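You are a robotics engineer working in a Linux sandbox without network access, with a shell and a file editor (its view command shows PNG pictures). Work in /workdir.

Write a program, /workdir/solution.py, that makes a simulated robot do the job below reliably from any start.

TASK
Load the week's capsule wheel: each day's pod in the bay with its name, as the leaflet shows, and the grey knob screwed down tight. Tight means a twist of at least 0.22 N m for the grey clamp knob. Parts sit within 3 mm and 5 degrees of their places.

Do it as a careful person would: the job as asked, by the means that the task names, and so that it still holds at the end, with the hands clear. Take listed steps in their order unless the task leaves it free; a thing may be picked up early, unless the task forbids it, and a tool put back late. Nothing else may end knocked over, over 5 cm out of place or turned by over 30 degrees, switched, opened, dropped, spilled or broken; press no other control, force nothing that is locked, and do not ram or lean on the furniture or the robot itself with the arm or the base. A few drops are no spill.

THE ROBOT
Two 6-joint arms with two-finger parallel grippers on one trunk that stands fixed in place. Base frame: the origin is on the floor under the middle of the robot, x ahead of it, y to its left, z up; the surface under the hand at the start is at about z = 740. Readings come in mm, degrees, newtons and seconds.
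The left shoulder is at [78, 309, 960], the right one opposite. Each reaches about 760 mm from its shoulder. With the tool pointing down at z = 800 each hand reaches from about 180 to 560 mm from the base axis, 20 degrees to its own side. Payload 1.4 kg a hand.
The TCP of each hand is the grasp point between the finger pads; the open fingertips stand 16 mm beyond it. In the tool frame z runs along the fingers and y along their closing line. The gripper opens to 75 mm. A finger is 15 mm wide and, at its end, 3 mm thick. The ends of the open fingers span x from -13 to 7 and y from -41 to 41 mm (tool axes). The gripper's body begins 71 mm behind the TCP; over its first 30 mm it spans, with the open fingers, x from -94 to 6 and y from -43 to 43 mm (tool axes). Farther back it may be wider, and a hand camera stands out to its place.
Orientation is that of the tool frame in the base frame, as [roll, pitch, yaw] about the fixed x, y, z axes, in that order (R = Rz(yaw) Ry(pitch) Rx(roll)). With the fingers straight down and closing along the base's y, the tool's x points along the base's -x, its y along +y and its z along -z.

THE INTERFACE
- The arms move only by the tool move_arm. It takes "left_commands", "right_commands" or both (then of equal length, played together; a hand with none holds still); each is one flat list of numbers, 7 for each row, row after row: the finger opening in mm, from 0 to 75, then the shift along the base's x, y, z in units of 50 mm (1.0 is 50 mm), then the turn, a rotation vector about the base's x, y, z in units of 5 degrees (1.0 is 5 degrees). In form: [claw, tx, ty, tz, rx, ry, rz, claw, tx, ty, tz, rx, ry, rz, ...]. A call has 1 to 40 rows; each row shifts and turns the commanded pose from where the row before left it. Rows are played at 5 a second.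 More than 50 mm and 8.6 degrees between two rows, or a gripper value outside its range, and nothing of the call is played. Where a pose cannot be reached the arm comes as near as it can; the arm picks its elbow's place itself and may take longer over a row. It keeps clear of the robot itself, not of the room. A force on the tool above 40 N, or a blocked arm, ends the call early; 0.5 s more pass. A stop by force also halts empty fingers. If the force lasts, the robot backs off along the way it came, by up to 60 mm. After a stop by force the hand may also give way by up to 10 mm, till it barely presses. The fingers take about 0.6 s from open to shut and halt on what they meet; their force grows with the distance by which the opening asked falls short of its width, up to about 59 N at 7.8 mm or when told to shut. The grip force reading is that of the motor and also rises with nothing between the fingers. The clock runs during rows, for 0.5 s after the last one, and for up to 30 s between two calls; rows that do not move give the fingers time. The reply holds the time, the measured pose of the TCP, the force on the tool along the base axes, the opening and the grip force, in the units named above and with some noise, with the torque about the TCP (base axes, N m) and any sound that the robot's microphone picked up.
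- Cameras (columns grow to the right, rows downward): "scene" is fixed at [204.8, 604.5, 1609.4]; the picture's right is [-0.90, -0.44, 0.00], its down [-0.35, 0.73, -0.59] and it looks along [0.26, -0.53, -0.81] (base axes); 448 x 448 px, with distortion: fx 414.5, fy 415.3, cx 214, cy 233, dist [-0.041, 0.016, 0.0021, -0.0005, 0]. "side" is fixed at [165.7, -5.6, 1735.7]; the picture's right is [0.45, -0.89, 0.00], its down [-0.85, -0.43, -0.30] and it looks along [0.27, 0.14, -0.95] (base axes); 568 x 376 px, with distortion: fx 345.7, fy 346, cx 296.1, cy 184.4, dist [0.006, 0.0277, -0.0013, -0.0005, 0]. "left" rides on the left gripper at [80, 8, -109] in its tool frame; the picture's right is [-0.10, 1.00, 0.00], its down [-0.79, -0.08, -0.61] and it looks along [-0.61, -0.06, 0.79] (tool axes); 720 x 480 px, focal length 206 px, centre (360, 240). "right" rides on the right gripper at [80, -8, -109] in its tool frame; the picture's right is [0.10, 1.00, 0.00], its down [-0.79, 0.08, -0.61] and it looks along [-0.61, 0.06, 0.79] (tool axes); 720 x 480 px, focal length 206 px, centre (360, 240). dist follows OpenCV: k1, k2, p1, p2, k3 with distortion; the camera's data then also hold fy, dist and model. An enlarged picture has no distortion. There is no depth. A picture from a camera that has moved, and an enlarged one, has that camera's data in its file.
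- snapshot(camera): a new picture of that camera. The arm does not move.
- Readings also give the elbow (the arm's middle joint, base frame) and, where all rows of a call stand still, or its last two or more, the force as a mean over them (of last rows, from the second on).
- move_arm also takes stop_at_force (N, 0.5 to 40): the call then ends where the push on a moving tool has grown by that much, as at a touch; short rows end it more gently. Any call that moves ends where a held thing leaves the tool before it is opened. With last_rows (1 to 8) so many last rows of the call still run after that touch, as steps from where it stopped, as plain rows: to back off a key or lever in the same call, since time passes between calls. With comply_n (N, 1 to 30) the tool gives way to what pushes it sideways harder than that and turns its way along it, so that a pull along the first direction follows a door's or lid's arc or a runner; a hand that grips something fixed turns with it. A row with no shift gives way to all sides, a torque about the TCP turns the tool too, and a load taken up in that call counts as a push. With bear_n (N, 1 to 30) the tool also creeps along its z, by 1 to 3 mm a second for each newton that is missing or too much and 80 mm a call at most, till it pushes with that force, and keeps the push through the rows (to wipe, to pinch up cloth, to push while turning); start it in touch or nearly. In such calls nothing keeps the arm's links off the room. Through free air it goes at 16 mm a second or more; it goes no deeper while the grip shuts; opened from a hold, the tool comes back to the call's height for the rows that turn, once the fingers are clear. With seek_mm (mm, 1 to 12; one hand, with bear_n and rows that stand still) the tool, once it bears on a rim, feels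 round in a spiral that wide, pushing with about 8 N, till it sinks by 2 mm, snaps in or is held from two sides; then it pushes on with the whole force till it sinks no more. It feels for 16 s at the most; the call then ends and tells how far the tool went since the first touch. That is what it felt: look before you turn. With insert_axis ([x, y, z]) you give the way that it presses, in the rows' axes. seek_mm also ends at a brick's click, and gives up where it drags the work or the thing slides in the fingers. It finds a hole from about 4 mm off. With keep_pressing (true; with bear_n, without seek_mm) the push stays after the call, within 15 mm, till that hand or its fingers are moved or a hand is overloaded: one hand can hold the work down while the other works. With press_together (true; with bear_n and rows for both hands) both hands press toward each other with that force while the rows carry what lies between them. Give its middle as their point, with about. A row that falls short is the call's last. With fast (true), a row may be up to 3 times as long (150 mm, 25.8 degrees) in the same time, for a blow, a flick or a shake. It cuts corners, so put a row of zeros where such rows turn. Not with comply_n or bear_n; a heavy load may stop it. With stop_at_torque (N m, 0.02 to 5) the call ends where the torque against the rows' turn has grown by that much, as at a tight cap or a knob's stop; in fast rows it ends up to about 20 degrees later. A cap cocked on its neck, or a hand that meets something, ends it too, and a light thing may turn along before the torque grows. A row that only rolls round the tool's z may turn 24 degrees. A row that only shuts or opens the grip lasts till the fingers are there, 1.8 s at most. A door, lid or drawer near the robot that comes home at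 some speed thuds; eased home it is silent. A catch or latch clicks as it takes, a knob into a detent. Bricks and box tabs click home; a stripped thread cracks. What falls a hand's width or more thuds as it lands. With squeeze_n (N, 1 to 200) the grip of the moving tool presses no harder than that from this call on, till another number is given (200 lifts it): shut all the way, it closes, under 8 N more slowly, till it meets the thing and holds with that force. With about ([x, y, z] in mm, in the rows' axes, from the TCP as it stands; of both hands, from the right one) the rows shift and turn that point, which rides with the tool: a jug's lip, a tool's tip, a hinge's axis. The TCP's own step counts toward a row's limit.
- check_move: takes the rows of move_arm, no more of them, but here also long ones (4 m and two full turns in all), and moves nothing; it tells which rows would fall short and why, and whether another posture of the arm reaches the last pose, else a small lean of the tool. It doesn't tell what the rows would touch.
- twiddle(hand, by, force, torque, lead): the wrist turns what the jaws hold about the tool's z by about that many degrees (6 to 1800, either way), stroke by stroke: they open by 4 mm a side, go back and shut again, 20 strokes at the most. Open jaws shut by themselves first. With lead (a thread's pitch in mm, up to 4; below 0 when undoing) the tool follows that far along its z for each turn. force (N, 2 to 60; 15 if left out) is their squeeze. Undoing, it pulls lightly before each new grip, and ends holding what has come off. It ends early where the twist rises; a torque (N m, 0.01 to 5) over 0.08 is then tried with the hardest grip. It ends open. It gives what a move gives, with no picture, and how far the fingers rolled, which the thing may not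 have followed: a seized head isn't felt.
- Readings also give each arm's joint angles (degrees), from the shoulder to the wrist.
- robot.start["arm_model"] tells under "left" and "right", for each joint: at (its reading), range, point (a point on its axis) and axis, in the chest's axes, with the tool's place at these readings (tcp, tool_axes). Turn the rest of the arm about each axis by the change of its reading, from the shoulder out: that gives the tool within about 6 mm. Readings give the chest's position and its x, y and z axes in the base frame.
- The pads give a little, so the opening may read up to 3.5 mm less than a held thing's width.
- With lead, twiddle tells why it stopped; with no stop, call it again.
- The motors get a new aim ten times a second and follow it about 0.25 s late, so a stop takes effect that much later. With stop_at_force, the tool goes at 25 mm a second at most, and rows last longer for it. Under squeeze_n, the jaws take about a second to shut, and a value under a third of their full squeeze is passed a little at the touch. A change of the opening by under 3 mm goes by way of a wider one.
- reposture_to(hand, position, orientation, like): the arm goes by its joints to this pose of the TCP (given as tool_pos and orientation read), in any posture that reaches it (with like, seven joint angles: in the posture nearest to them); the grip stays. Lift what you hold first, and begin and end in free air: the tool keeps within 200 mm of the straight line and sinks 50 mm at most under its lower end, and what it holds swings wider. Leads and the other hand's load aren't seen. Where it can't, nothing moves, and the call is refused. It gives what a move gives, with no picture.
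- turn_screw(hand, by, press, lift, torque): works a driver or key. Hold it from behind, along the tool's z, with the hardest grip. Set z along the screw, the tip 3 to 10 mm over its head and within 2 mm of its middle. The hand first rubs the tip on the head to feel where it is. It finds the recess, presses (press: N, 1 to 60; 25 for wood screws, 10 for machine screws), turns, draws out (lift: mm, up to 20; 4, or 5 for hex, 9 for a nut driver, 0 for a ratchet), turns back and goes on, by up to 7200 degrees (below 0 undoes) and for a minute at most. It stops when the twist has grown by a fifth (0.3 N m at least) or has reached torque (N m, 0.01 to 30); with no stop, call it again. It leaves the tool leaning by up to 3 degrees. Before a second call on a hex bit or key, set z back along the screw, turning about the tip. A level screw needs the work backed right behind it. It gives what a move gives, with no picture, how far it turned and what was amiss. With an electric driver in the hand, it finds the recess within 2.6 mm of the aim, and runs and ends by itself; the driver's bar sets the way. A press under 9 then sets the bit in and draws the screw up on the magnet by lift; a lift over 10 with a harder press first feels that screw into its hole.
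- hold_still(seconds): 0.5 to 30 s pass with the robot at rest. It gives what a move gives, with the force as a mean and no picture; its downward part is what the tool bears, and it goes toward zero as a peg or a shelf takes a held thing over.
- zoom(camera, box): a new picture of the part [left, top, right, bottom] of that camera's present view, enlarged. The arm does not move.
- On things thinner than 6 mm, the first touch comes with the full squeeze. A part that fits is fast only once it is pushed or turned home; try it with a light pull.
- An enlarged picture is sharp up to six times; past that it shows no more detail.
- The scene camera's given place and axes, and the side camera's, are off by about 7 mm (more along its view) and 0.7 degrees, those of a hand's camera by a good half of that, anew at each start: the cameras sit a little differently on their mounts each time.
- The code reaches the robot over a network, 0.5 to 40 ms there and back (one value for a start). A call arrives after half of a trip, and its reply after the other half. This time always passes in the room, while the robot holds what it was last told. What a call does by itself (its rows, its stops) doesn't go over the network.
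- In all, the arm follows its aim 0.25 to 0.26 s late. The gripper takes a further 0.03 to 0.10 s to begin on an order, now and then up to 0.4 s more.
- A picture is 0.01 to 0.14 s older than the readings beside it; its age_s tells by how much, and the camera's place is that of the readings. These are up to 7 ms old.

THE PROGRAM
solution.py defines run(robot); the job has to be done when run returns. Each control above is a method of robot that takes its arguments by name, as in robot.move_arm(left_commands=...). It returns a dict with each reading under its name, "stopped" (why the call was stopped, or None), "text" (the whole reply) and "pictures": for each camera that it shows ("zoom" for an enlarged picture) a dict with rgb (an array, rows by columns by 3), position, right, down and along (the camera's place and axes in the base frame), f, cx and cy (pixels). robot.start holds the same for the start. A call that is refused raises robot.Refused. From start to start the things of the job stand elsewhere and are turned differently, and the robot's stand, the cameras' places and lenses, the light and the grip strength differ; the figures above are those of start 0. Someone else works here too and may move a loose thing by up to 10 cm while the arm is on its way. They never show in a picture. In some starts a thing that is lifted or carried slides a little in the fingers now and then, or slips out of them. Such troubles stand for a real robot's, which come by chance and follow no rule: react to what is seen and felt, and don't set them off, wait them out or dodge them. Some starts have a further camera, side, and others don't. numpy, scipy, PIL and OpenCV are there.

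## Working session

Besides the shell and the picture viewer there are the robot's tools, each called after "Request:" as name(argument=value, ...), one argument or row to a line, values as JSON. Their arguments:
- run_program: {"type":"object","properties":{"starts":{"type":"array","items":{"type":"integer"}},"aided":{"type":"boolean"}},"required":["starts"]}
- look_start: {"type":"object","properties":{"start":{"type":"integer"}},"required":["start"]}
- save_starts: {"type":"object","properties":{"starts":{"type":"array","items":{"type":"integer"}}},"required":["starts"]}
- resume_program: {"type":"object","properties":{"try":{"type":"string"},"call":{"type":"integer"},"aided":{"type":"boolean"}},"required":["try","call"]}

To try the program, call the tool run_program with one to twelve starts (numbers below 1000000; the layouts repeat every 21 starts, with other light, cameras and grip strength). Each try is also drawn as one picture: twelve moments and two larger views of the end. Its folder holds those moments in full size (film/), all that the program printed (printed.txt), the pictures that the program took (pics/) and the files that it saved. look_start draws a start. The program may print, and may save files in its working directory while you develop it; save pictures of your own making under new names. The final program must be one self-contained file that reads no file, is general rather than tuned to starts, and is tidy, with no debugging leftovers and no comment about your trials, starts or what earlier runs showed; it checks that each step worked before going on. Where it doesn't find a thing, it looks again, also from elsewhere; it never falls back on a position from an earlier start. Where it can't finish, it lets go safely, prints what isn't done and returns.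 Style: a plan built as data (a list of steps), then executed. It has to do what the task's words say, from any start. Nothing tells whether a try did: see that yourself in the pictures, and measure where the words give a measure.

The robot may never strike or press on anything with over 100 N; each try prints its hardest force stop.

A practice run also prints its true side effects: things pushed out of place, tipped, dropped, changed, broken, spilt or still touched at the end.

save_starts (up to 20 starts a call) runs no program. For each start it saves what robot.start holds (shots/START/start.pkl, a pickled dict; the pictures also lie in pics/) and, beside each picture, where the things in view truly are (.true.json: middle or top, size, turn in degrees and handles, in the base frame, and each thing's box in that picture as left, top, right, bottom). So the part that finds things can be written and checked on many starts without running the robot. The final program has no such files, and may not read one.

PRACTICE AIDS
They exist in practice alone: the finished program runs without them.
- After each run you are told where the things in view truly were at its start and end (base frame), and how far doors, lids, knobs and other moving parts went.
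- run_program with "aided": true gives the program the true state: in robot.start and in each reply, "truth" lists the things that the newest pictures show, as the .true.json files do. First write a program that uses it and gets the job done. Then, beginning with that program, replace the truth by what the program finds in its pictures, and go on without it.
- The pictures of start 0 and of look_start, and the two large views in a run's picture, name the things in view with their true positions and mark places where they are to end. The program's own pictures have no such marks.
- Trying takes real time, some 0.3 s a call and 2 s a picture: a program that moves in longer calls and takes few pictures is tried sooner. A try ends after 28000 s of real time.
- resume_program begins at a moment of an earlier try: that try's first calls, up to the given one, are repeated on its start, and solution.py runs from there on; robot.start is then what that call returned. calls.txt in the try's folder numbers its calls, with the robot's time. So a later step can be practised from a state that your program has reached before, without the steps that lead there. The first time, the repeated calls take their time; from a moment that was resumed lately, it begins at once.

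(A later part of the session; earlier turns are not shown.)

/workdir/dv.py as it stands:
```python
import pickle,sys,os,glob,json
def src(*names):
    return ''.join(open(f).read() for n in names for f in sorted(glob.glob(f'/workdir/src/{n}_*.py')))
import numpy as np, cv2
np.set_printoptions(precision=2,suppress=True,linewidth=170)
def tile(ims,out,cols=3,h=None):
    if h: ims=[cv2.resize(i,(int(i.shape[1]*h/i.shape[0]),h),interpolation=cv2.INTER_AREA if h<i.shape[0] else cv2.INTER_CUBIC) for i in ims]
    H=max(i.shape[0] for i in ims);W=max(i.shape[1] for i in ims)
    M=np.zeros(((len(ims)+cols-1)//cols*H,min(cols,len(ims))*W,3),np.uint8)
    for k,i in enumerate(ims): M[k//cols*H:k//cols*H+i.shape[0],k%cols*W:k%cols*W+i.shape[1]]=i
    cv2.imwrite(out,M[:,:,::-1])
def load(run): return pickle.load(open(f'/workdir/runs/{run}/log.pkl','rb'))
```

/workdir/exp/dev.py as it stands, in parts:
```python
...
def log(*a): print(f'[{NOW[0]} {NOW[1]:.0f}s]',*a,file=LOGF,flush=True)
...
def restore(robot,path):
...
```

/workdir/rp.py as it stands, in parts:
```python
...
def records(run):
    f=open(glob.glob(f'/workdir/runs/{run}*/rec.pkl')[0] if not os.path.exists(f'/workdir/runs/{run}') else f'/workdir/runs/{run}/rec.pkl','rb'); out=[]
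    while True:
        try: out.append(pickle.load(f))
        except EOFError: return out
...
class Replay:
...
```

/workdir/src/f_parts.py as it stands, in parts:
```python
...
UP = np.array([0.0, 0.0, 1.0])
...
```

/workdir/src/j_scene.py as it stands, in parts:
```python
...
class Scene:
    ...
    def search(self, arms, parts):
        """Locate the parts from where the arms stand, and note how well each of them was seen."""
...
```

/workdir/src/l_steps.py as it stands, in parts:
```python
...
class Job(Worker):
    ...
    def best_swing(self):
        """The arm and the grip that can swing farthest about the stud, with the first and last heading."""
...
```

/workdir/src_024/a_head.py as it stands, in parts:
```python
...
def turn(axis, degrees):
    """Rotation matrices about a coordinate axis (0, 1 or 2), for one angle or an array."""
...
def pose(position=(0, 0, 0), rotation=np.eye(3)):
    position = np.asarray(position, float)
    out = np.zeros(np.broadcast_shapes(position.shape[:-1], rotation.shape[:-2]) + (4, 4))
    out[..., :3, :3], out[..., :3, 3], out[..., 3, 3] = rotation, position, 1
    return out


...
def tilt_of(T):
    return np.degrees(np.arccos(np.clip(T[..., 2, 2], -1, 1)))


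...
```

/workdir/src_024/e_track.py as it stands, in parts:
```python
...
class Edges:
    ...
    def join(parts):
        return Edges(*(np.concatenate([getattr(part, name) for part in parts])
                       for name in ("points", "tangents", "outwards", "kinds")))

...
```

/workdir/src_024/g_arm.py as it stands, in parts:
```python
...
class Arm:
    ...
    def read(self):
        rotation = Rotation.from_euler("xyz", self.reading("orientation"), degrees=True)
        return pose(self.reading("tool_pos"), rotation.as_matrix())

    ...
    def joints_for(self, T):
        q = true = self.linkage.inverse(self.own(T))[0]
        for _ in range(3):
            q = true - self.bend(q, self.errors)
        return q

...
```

View /workdir/v/a.png

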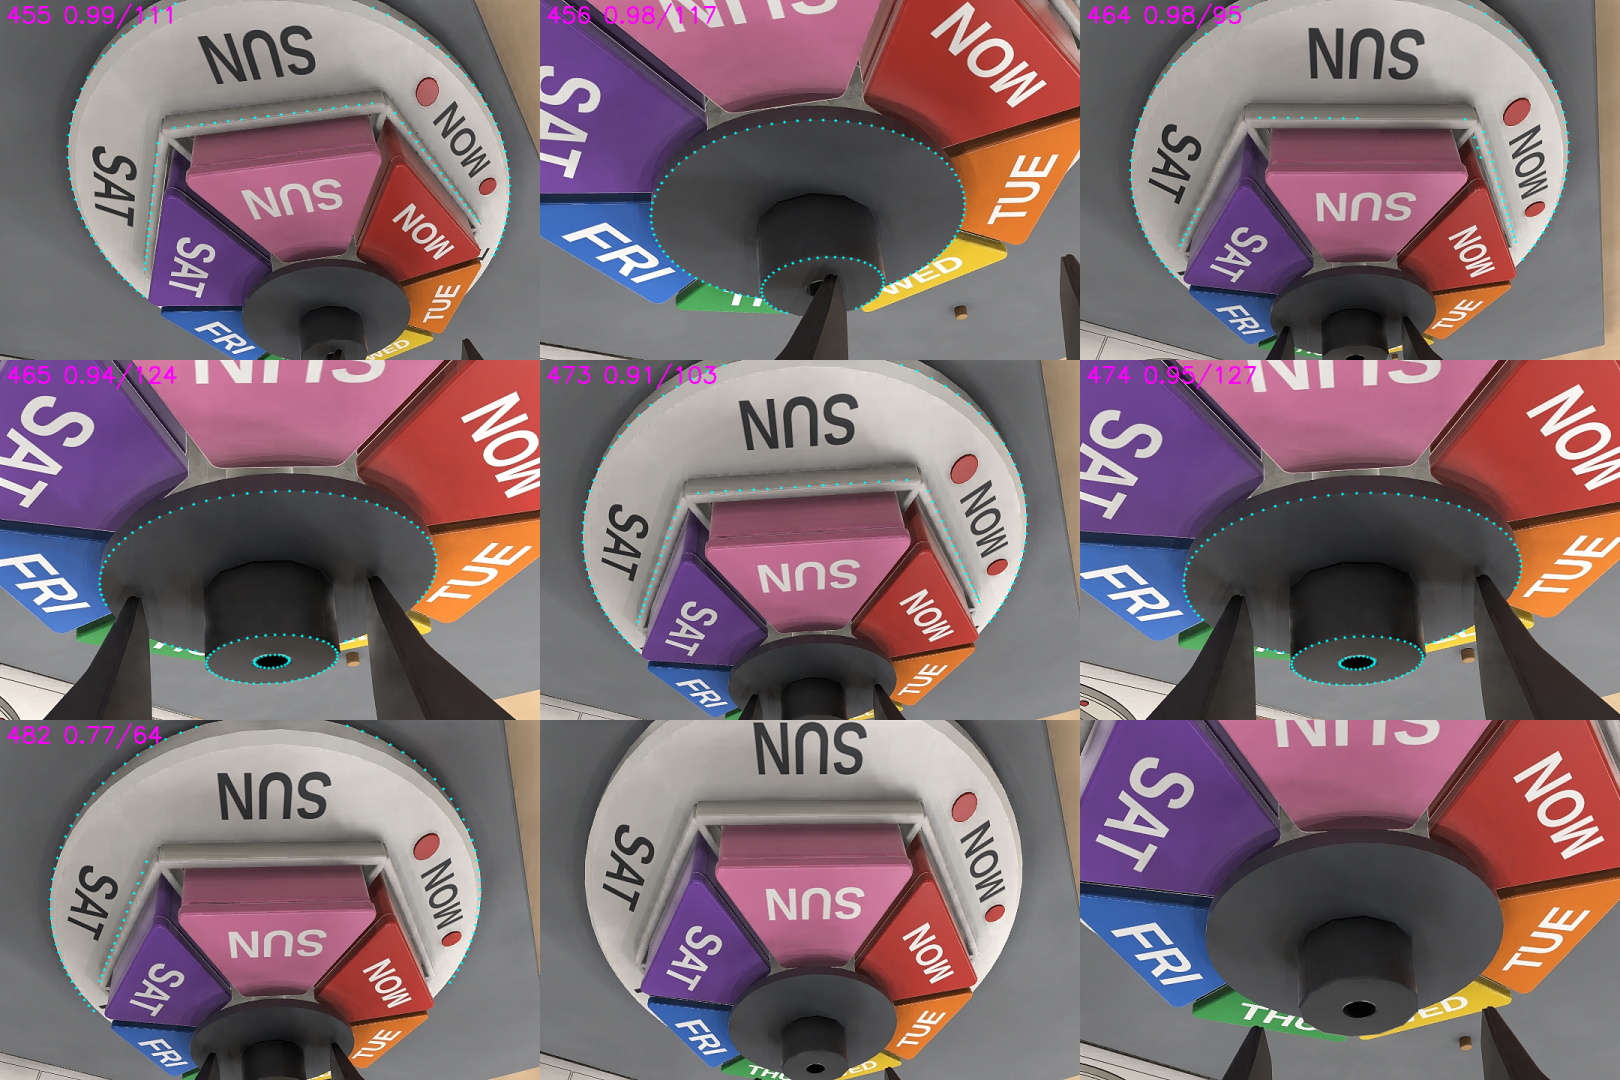

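```bash
cd /workdir; python - <<'EOF'
import re,glob,numpy as np
np.set_printoptions(precision=0,suppress=True,linewidth=220)
for d in sorted(glob.glob('runs/02[45]_*')):
    t=open(d+'/log.txt').read()
    if '> tighten' not in t: continue
    t=t[t.index('> tighten'):]
    L=np.array([np.array(m[1].split(),float) for m in re.finditer(r'learn \w+ fit\S+ \[(.*?)\]',t)])
    H=[float(m[1]) for m in re.finditer(r'knob_height \w+ -> (\S+)',t)]
    print(d[5:],re.search(r'best_swing -> (.*)',t)[1][:70],'careful',t.count('careful_stroke'),'approaches',t.count('approach miss'))
    print('  x',L[1:,0],'\n  y',L[1:,1],'\n  r',L[1:,5],'\n  h',' '.join(f'{h:.1f}' for h in H))
EOF
```

```text
024_start19 [left,[-3.7  0.  26.7] h180.0 t175.0,50.00,-100.00]  careful 4 approaches 1
  x [-2. -0. -0.  0. -0.  0.  0. -0.  0.  0. -2. -0.  0. -1.] 
  y [ 1.  0. -0. -0.  1. -0. -0. -0.  1. -1.  0. -1. -0. -1.] 
  r [-0.  0.  0.  0.  0. -0.  0. -0.  0. -0.  1.  0. -0. -0.] 
  h 48.7 48.4 47.8 47.3 46.8 46.3 45.7 45.3 44.7 44.3 43.6 43.2 42.7 42.3 41.7
024_start3 [left,[-6.6  0.  24.4] h180.0 t150.0,35.00,-90.00]  careful 3 approaches 1
  x [-1. -0.  0.  3.  1.  0.  0.  1. -0.  0. -0.  1.  0.  0.  1.  0.  0.  0.  0.  0.] 
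  y [-1. -0. -0.  2.  1.  0. -0.  1. -0. -0. -0.  1.  0. -0.  2.  0. -0.  0. -0. -0.] 
  r [-0.  0.  0. -2.  1.  0. -0. -1. -0. -0. -0. -0. -0. -0. -1. -0. -1. -0. -0.  0.] 
  h 48.9 48.7 48.2 47.8 47.9 47.0 46.6 46.2 45.8 45.5 45.0 44.7 44.5 44.2 43.8 43.5 43.2 42.9 42.6 42.2 41.9
024_start9 [left,[-4.3  0.  26.4] h180.0 t170.0,62.50,-87.50]  careful 2 approaches 5
  x [ 0. -0. -0.  1. -0.  1.  0.  0. -0.  0.  0. -0.  0.  0.] 
  y [ 2.  0. -0.  1. -0. -0. -1.  0.  0.  0. -0. -1.  1. -1.] 
  r [-0. -1. -0. -0.  0. -0. -0.  0.  0.  0.  0. -0. -0. -0.] 
  h 48.8 48.2 47.7 47.2 46.9 46.2 45.7 45.3 44.7 44.2 43.9 43.2 42.9 42.3 42.0
025_start0 [left,[-6.6  0.  24.4] h180.0 t150.0,55.00,-95.00]  careful 0 approaches 4
  x [0. 2. 4. 2.] 
  y [2. 0. 2. 2.] 
  r [-3.  0. -2. -4.] 
  h 49.0 48.8 48.9 49.1 48.3
025_start1 [left,[-3.  0. 27.] h180.0 t180.0,50.00,-100.00]  careful 2 approaches 1
  x [ 1.  0. -1. -0. -0. -0.  0.  0. -1. -0.  0. -0. -1. -1.] 
  y [ 1. -0. -0.  0.  0.  0.  0.  0. -1.  0. -0. -0. -1. -1.] 
  r [ 0.  0. -1.  0. -0. -1.  0. -0. -0. -0. -0.  0. -1.  0.] 
  h 48.8 48.6 48.0 47.4 47.0 46.3 45.9 45.4 44.9 44.5 44.0 43.4 42.9 42.3 41.8
025_start11 [left,[-4.3  0.  26.4] h180.0 t170.0,47.50,-102.50]  careful 2 approaches 2
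  x [ 1. -1. -1. -1.  1. -0. -1.  0.  0. -4. -0. -0. -1.  0.] 
  y [ 2. -0. -1.  0.  1. -0. -0.  0.  0.  2.  1. -0.  0.  0.] 
  r [ 0. -1. -0. -0.  0. -1. -1.  0.  0. -0.  0. -0. -1. -0.] 
  h 49.1 48.4 48.0 47.5 46.5 46.4 45.9 45.4 45.0 44.3 43.9 43.3 42.9 42.1 41.8
025_start12 [left,[-5.  0. 26.] h180.0 t165.0,50.00,-100.00]  careful 2 approaches 8
  x [-1.  1.  1. -0.  0. -0. -0.  1. -0.  2. -0. -0. -0.  0.] 
  y [ 1.  0.  2. -2.  1. -0. -0. -0.  0. -0.  1. -1. -1.  2.] 
  r [ 0. -1.  0. -0. -0. -0.  0. -1. -0. -1. -1. -1. -1.  0.] 
  h 49.2 48.5 48.0 47.3 47.0 46.4 45.9 45.3 45.0 44.2 43.9 43.4 42.9 42.2 41.7
025_start13 [left,[-3.7  0.  26.7] h180.0 t175.0,52.50,-97.50]  careful 3 approaches 2
  x [-0.  0. -0. -1. -0. -0. -0. -1. -1. -1. -1. -2. -1.  1.] 
  y [ 0.  1.  0. -1. -0.  0. -0. -1. -0. -1.  1. -1. -2.  2.] 
  r [-0.  0. -0. -1. -0. -0. -0. -1. -1. -0. -1. -2. -0.  0.] 
  h 48.9 48.4 47.9 47.4 46.8 46.4 45.8 45.3 44.8 44.3 43.8 43.5 42.7 42.2 41.8
025_start2 [left,[-3.7  0.  26.7] h180.0 t175.0,57.50,-92.50]  careful 3 approaches 1
  x [-1.  1.  0. -1.  0. -0. -0.  1. -0.  0. -0.  1.  0.  0. -1.] 
  y [-1.  1.  0. -0.  1. -0. -0.  0.  0.  0. -0.  0.  0.  0. -1.] 
  r [-0.  0.  0. -0.  0. -0. -0. -0.  0. -0. -0. -0. -0. -0. -0.] 
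  h 49.0 48.3 48.4 47.9 47.4 46.9 46.4 45.7 45.4 44.8 44.0 43.8 43.3 42.8 42.2 41.5
025_start4 [left,[-4.3  0.  26.4] h180.0 t170.0,47.50,-102.50]  careful 3 approaches 9
  x [ 1. -0. -0. -0.  1. -0.  1.  1. -1. -0.  2. -1. -0. -2.] 
  y [ 1. -0.  0. -1.  1. -0.  1.  2.  0.  1.  1.  1. -2.  3.] 
  r [ 0. -0. -0. -0. -0.  0. -1. -2. -0. -0. -2. -1. -0.  0.] 
  h 49.0 48.6 47.9 47.4 46.8 46.4 45.9 45.3 44.7 44.3 43.9 43.2 42.8 42.4 41.8
025_start5 [left,[-3.  0. 27.] h180.0 t180.0,47.50,-102.50]  careful 2 approaches 1
  x [-3.  0. -0.  1. -1.  0. -1.  0. -1. -1.  1. -0.  0.  0.] 
  y [-2. -1. -0.  0. -0. -0. -0. -1.  0. -0.  0. -0.  0.  0.] 
  r [-2. -1. -0. -0. -1.  0. -0. -0. -0. -0. -0. -0. -0. -0.] 
  h 48.8 48.0 48.0 47.4 47.0 46.4 46.0 45.1 44.9 44.3 43.8 43.4 42.9 42.3 41.6
025_start7 [left,[-3.  0. 27.] h180.0 t180.0,62.50,-87.50]  careful 2 approaches 1
  x [-1. -0.  0. -1. -0. -0. -0. -0. -0. -0. -1. -0. -1.  0.] 
  y [-1. -0.  0.  0. -0.  0. -0. -0. -1.  0. -1. -0.  0. -0.] 
  r [-1.  0.  0. -0.  0. -0. -0. -0. -0. -0. -2.  0. -0.  0.] 
  h 48.7 48.3 47.7 47.3 46.6 45.9 45.5 45.2 44.6 44.2 43.6 43.3 43.1 42.1 41.5
```

```bash
cd /workdir; cat > t16.py <<'EOF'
from rp import *
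import rp
rp.log=lambda *a:None
np.set_printoptions(precision=0)
for runname in ('025_start0','024_start3','024_start9','025_start12','025_start1'):
    import re
    n=int(re.search(r'\[(\d+) \d+s\] > tighten',open(f'runs/{runname}/log.txt').read())[1])
    rec=records(runname); R=Replay(rec)
    R.last=max(j for j in range(n+1) if rec[j][0] not in('zoom','snapshot')); R.i=n; R.hold_still=lambda seconds: rec[R.last][2]
    job=restore(R,f'runs/{runname}/state_{n}.pkl')
    arm,grip,a,b=job.best_swing(); print(runname,a,b,180-tilt_of(grip),arm.errors[arm.ZERO].round(1).tolist(),np.sqrt(np.diag(arm.doubt))[arm.ZERO].round(1).tolist())
    hs=np.linspace(a,b,7); print(np.array([arm.joints_for(T@grip) for T in pose(45*UP,turn(2,hs))]).T)
EOF
python t16.py
```

```text
025_start0 55.0 -95.0 30.0 [-0.0, 0.3, -0.2, -2.5, 0.0, -1.1] [1.4, 0.2, 0.2, 0.1, 0.1, 0.5]
[[-26. -25. -23. -21. -18. -16. -15.]
 [ 69.  55.  49.  47.  49.  55.  68.]
 [ 33.  62.  74.  78.  74.  62.  35.]
 [ 75.  48.  33.  28.  32.  47.  73.]
 [-29. -24. -13.  -0.  13.  24.  30.]
 [-79. -50. -24.   0.  25.  51.  79.]]
024_start3 35.0 -90.0 30.0 [-0.0, -0.1, 0.0, -2.0, -0.8, -2.2] [1.1, 0.2, 0.3, 0.2, 0.1, 0.5]
[[-30. -29. -27. -25. -23. -22. -21.]
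 [ 66.  56.  52.  51.  53.  57.  69.]
 [ 40.  59.  68.  70.  67.  57.  35.]
 [ 63.  44.  34.  30.  34.  46.  67.]
 [-26. -19.  -9.   2.  13.  23.  29.]
 [-60. -37. -16.   4.  24.  45.  69.]]
024_start9 62.5 -87.5 10.000000000000028 [-0.1, -0.6, -0.2, -0.6, -2.0, 1.0] [1.4, 0.2, 0.2, 0.1, 0.1, 0.5]
[[ -8.  -8.  -9.  -9. -10. -10. -11.]
 [ 60.  60.  60.  60.  60.  60.  60.]
 [ 50.  50.  50.  50.  50.  50.  50.]
 [ 68.  64.  62.  61.  62.  65.  69.]
 [ -7.  -5.  -2.   2.   6.  10.  11.]
 [-72. -47. -23.   1.  25.  50.  75.]]
025_start12 50.0 -100.0 14.999999999999972 [2.0, 0.5, -0.8, -3.2, -0.4, -1.4] [1.1, 0.2, 0.2, 0.1, 0.1, 0.5]
[[-28. -28. -28. -28. -27. -27. -27.]
 [ 65.  61.  59.  58.  59.  61.  65.]
 [ 40.  48.  52.  54.  53.  48.  41.]
 [ 75.  66.  59.  57.  59.  65.  74.]
 [-14. -11.  -6.   0.   6.  12.  15.]
 [-76. -51. -26.  -1.  23.  48.  74.]]
025_start1 50.0 -100.0 0.0 [-1.8, 0.2, -0.6, 3.1, -0.7, 1.2] [0.6, 0.2, 0.2, 0.1, 0.1, 0.5]
[[-19. -20. -22. -23. -25. -27. -28.]
 [ 54.  59.  63.  64.  62.  59.  54.]
 [ 61.  52.  44.  41.  45.  52.  61.]
 [ 62.  67.  70.  71.  70.  66.  62.]
 [  1.   1.   1.   1.   1.   1.   1.]
 [-70. -47. -23.  -0.  23.  46.  70.]]
```

```bash
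cd /workdir; sed -n '/^\[20 /,/^\[103 /p' runs/025_start10/log.txt | grep -E "held at|next_tr|> |measure.*Mon" | cut -c1-150; echo;  sed -n '/^\[20 /,/^\[103 /p' runs/025_start7/log.txt | grep -E "held at|next_tr|> |measure.*Mon" | cut -c1-150
```

```text
[20 40s] > seat Mon
[20 40s] > survey Mon
[21 44s]    travel right [-181.  -191.4  288. ] h177.2 t153.0 -> None 
[22 46s]    travel left [-192.8  184.3  288. ] h-179.9 t153.0 -> None 
[23 46s]    check_bays left  -> [] 
[24 46s]    check_bays right  -> [] 
[27 46s]    measure right Mon [ -19.6 -195.3   10. ] -> [ -24.8 -198.8   13.4] h13.6 t0.2 fit0.96/110 
[28 46s]    measure left Tue [ -1.3 158.4  10. ] -> [ -1.  151.8  13.9] h142.7 t1.1 fit1.00/119 
[29 46s]    measure right Wed [  40.  -341.6   10. ] -> [  58.8 -344.7    1.8] h-83.2 t0.7 fit0.99/116 
[30 46s]    measure left Thu [149.9 273.8  10. ] -> [142.2 267.   12.2] h17.4 t0.9 fit0.98/122 
[31 46s]    measure right Fri [-117.7 -331.1   10. ] -> [-118.9 -336.6    7.1] h14.1 t17.4 fit0.98/115 
[32 46s]    measure left Sat [-148.1  190.6   10. ] -> [-152.   189.     2.3] h74.1 t1.9 fit0.93/103 
[33 46s]    measure right Sun [-156.4  182.    10. ] -> None fit0.93/103
[34 46s]    measure left Sun [-132.3 -204.9   10. ] -> [-130.3 -213.6   11.1] h103.3 t14.0 fit0.97/116 
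[35 46s]    measure left cla [118.8 163.9   0. ] -> [120.6 163.5  -2.5] h-0.0 t0.6 fit0.83/133 
[36 46s]    measure right cla [119.5 165.8   0. ] -> [119.6 165.1  -2.1] h-0.0 t0.3 fit0.92/142 
[36 46s]    search [left,right] [Mon,Tue,Wed,Thu,Fri,Sat,Sun,cla] -> None 
[36 46s]    next_transfer True -> <left Mon w40 slant5 room18 FINAL> 
[36 46s] > pick <left Mon w40 slant5 room18 FINAL>
[37 53s]    travel right [-232.7 -634.3  268. ] h177.2 t160.0 -> None 
[38 57s]    travel left [ -26.3 -194.6   69.8] h103.6 t174.8 -> None 
[39 57s]    measure left Mon -> [ -25.  -201.1   14. ] h13.3 t0.4 fit1.00/113 [ 0.3 -2.3 -0.  -0.2  0.1 -0.3] 
[42 60s]    measure left Mon -> [ -24.7 -200.4   13.5] h13.3 t0.7 fit1.00/113 [ 0.3  0.7 -0.5 -0.3  0.1  0. ] 
[45 64s]    measure left Mon -> [ -25.2 -199.9   56.6] h17.0 t6.6 fit0.99/70 [-1.3  1.   3.   5.8 -4.2  3.9] 
[45 64s]    next_transfer True -> <left Mon w40 slant10 room20 FINAL> 
[45 64s] > fit_in [-51.4   0.   29. ] h180.0 t3.0 8.00
[46 70s]    travel left [-51.9  -3.8  79.7] h-93.6 t170.0 -> None 
[47 70s]    held at [-1.5  1.  38.8  0.2  3.  -0.1] F [-0.5 -0.8  0.5]
[48 70s]    measure left Mon -> [-53.3   1.5  66.7] h-179.2 t4.8 fit1.00/67 [ 0.2  0.5 -0.2 -0.8  1.8  1. ] 
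[51 73s]    held at [-0.5  0.2 13.2 -0.1  3.   0.2] F [-1.4 -0.6  0.4]
[54 77s]    held at [ 0.4 -0.6 12.6  0.1  3.   0.1] F [-0.3  0.4 -0.1]
[56 78s]    held at [ 0.4 -0.5  8.4  0.1  3.   0.1] F [0.4 0.2 5.1]
[58 80s]    held at [ 1.7 -0.5 36.6  0.   3.2 -0.2] F [ 0.2  0.1 -1.3]
[59 80s]    measure left Mon -> [-50.3  -0.6  64.7] h-179.9 t3.8 fit0.99/66 [ 0.  -0.   0.1 -0.2  0.6  0.3] 
[62 83s]    held at [-0.9 -1.5 14.   0.1  3.   0. ] F [ 0.1 -0.3  1.5]
[64 85s]    held at [ 0.5 -1.3  8.6  0.1  2.8  0.1] F [ 1.  -0.7  3.8]
[66 87s]    held at [-1.1 -0.7 34.3  0.2  3.   0.1] F [ 0.6 -0.4 -1.4]
[67 87s]    measure left Mon -> [-53.1  -0.7  62.3] h179.9 t2.9 fit0.99/66 [-0.  -0.  -0.   0.1 -0.1 -0.1] 
[70 90s]    held at [-1.7  0.3 14.3  0.   3.1 -0.2] F [-0.6 -0.8  2. ]
[73 94s]    held at [ 2.  -0.5 11.4 -0.   3.   0.3] F [-0.3  0.2  0.5]
[76 97s]    held at [-0.4  0.8 13.4 -0.1  2.9  0.1] F [-5.4  0.7  1.2]
[78 99s]    held at [ 0.5  0.6  8.9 -0.1  2.6  0.1] F [ 0.4 -0.5  3.9]
[80 101s]    held at [ 0.8  1.  35.2 -0.2  3.1  0. ] F [ 0.9  0.2 -2.4]
[81 101s]    measure left Mon -> [-51.4   0.9  63.2] h179.3 t2.1 fit1.00/68 [-0.1 -0.1 -0.   0.4 -0.9 -0.8] 
[84 104s]    held at [-0.4  1.1 13.6 -0.2  3.  -0.1] F [-0.1 -0.6  0.4]
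[87 108s]    held at [ 0.1  1.2 13.  -0.1  3.   0.1] F [-1.5  0.5  0.1]
[89 109s]    held at [ 0.5  1.3  8.7 -0.2  3.   0. ] F [ 0.7 -0.9  5.4]
[91 111s]    held at [ 1.2  1.1 35.5 -0.2  2.9  0.1] F [-0.5  0.6 -0.7]
[92 111s]    measure left Mon -> [-50.6   1.2  63.5] h-178.9 t4.2 fit0.99/66 [ 0.1  0.1  0.1 -0.6  1.3  1. ] 
[95 114s]    held at [-1.9 -3.1 14.8 -0.1  3.1 -0. ] F [-1.4 -0.6  2.1]
[98 118s]    held at [ 0.2 -2.  11.7  0.1  2.8 -0.1] F [0.5 0.  0.5]
[100 120s]    held at [ 0.5 -1.3  8.5  0.3  2.8  0. ] F [ 0.6 -0.7  4.3]
[101 121s] > recover
[102 122s]    next_transfer False -> <left Mon w40 slant14 room54 [-165.  -90.    2.] h0.0 t0.0> 
[102 122s] > stand [-165.  -90.    2.] h0.0 t0.0

[20 38s] > seat Mon
[20 38s] > survey Mon
[21 43s]    travel right [-188.  -195.5  288. ] h178.6 t153.0 -> None 
[22 45s]    travel left [-188.1  194.4  288. ] h-175.1 t153.0 -> None 
[23 45s]    check_bays left  -> [] 
[24 45s]    check_bays right  -> [] 
[27 45s]    measure right Mon [ -59.9 -216.5   10. ] -> [ -60.7 -218.7   12.9] h171.4 t0.5 fit0.97/116 
[28 45s]    measure left Tue [100.1 314.1  10. ] -> [ 90.  312.6  12.5] h-61.9 t1.1 fit0.97/108 
[29 45s]    measure right Wed [  79.5 -312.7   10. ] -> [  72.7 -313.3   14.4] h-2.7 t0.8 fit0.97/112 
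[30 45s]    measure left Thu [  3.5 350.9  10. ] -> [  8.8 357.3  -0.4] h-2.9 t0.8 fit1.00/117 
[31 45s]    measure right Fri [-145.5  -84.3   10. ] -> [-140.6  -86.3    2.9] h174.2 t0.7 fit0.95/111 
[32 45s]    measure left Sat [-75.  344.7  10. ] -> [-72.9 347.8   1.1] h6.1 t0.7 fit0.99/116 
[33 45s]    measure right Sun [ -92.  -346.1   10. ] -> [ -86.  -351.3    7.6] h153.7 t11.6 fit0.97/116 
[34 45s]    measure left cla [ 31.4 200.1   0. ] -> [ 30.7 200.4  -0.8] h-0.0 t0.3 fit0.85/142 
[34 45s]    search [left,right] [Mon,Tue,Wed,Thu,Fri,Sat,Sun,cla] -> None 
[34 45s]    next_transfer True -> <left Mon w40 slant15 room42 FINAL> 
[34 45s] > pick <left Mon w40 slant15 room42 FINAL>
[35 51s]    travel right [-228.2 -616.5  268. ] h178.6 t160.0 -> None 
[36 56s]    travel left [ -61.1 -212.2   69.6] h81.3 t165.2 -> None 
[37 56s]    measure left Mon -> [ -62.  -221.6   13.8] h171.6 t1.1 fit0.99/112 [-0.4 -2.9 -0.4 -1.2  0.4  0.1] 
[40 59s]    measure left Mon -> [ -61.  -220.5   13.7] h171.9 t1.0 fit0.99/112 [ 1.   1.  -0.1  0.1  0.1  0.3] 
[43 62s]    measure left Mon -> [ -61.7 -218.3   52.4] h169.8 t2.2 fit0.99/80 [-0.7  1.4  1.7  2.3  1.2 -1.9] 
[43 62s]    next_transfer True -> <left Mon w40 slant18 room44 FINAL> 
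[43 62s] > fit_in [-52.   0.  28.] h180.0 t0.0 8.00
[44 65s]    travel left [-52.2   3.4  80.7] h91.1 t162.5 -> None 
[45 65s]    held at [-0.9 -0.2 37.9  0.3 -0.  -0.1] F [0.2 0.1 0.9]
[46 65s]    measure left Mon -> [-53.   -0.2  66. ] h179.6 t0.4 fit0.96/78 [-0.1  0.   0.1  0.   0.3 -0.3] 
[49 68s]    held at [-1.5  1.1 11.9  0.   0.1 -0.1] F [-0.3  0.5  1.2]
[52 72s]    held at [-0.5  0.5 13.  -0.1 -0.   0.1] F [-0.4  0.2  0.4]
[54 73s]    held at [-0.3  1.3  7.1 -0.1 -0.   0.2] F [0.1 0.2 4. ]
[56 75s]    held at [ 1.2  1.  33.5 -0.1  0.   0.1] F [ 0.2  0.  -1.9]
[57 75s]    measure left Mon -> [-50.9   1.1  61.6] h180.0 t0.2 fit0.98/79 [-0.   0.1  0.1  0.   0.1 -0.1] 
[60 78s]    held at [-1.7  2.7 12.  -0.2  0.2 -0.1] F [ 0.5 -0.3  1.1]
[63 82s]    held at [ 0.   2.  12.6  0.1 -0.  -0. ] F [-0.5  0.4  0.6]
[65 84s]    held at [-0.4  1.5  7.1 -0.   0.2 -0.1] F [-0.4  0.2  3.7]
[67 85s]    held at [-0.1  1.4 33.2 -0.   0.  -0.2] F [ 1.3 -0.3 -0.4]
[68 85s]    measure left Mon -> [-52.1   1.3  61.1] h179.9 t0.1 fit0.98/79 [ 0.  -0.1 -0.1 -0.1 -0.1  0.1] 
[71 88s]    held at [-1.4  1.4 11.5 -0.1  0.1 -0.1] F [-0.8 -0.1  0.2]
[74 92s]    held at [-0.9  1.3 13.4  0.1 -0.1  0.1] F [ 0.6 -0.4  0.8]
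[77 96s]    held at [-0.3 -0.5 12.2  0.   0.   0.1] F [-0.1 -0.3  0.2]
[79 97s]    held at [ 0.1 -0.7  8.9  0.   0.1  0.1] F [ 0.1 -1.4  5.5]
[81 99s]    held at [ 1.8 -1.1 31.7 -0.1  0.1 -0.2] F [ 0.6 -1.5 -0.5]
[82 99s]    measure left Mon -> [-50.2  -1.   59.7] h179.7 t0.3 fit0.98/79 [-0.   0.   0.1 -0.   0.1 -0.1] 
[85 102s]    held at [-1.6  0.9 10.5 -0.2  0.   0.2] F [0.1 0.  1.1]
[88 106s]    held at [-0.4 -1.5 13.2  0.1  0.1 -0.4] F [ 0.  -0.1  0.4]
[90 107s]    held at [-0.3 -1.6  9.   0.   0.1 -0.4] F [-0.7 -0.2  4. ]
[92 109s]    held at [ 2.1 -2.2 31.8 -0.2 -0.1 -0.4] F [ 0.7 -0.4 -1.2]
[93 109s]    measure left Mon -> [-50.   -2.1  59.9] h179.4 t0.1 fit0.98/79 [-0.   0.1  0.2  0.2  0.1 -0.2] 
[96 112s]    held at [-0.3  3.6 11.9 -0.3  0.2 -0.1] F [-0.3  0.1  1.7]
[99 116s]    held at [-0.2  3.4 11.5  0.1 -0.1 -0. ] F [-0.9 -0.6  0.8]
[101 117s]    held at [-0.5  1.7  7.2 -0.2 -0.2 -0.2] F [-1.3  0.7  3. ]
[102 119s] > recover
[103 120s]    next_transfer False -> <left Mon w40 slant18 room18 [-165.   90.    2.] h0.0 t0.0> 
```

```bash
cd /workdir; ls; wc -l src/*; ls runs | tail -30
```

```text
build.sh
cal1.py
cal2.py
cal3.py
cal4.py
cal5.py
cal6.py
col1.py
dv.py
ed.py
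exp
fit1.py
inhand.pkl
mk.py
mont.py
pics
rp.py
runs
shots
solution.py
src
src_024
src_old
start0
t1.py
t10.py
t11.py
t12.py
t13.py
t14.py
t15.py
t16.py
t2.py
t3.py
t4.py
t5.py
t6.py
t7.py
t8.py
t9.py
t_far.py
t_fr.py
t_kin.py
t_plan.py
t_rep.py
tab.py
v
   85 src/a_head.py
   64 src/b_kin.py
   47 src/c_solid.py
  162 src/e_track.py
  227 src/f_parts.py
  209 src/g_arm.py
  147 src/h_plan.py
  153 src/i_find.py
  139 src/j_scene.py
  244 src/k_job.py
  178 src/l_steps.py
   33 src/m_run.py
 1688 total
013_start6
013_start9
014_start0
014_start19
015_start6
016_start3
016_start9
017_start6
018_start6
019_start6
020_start6
021_start3
022_start3
023_start3
024_start19
024_start3
024_start8
024_start9
025_start0
025_start1
025_start10
025_start11
025_start12
025_start13
025_start2
025_start4
025_start5
025_start6
025_start7
025_start8
```

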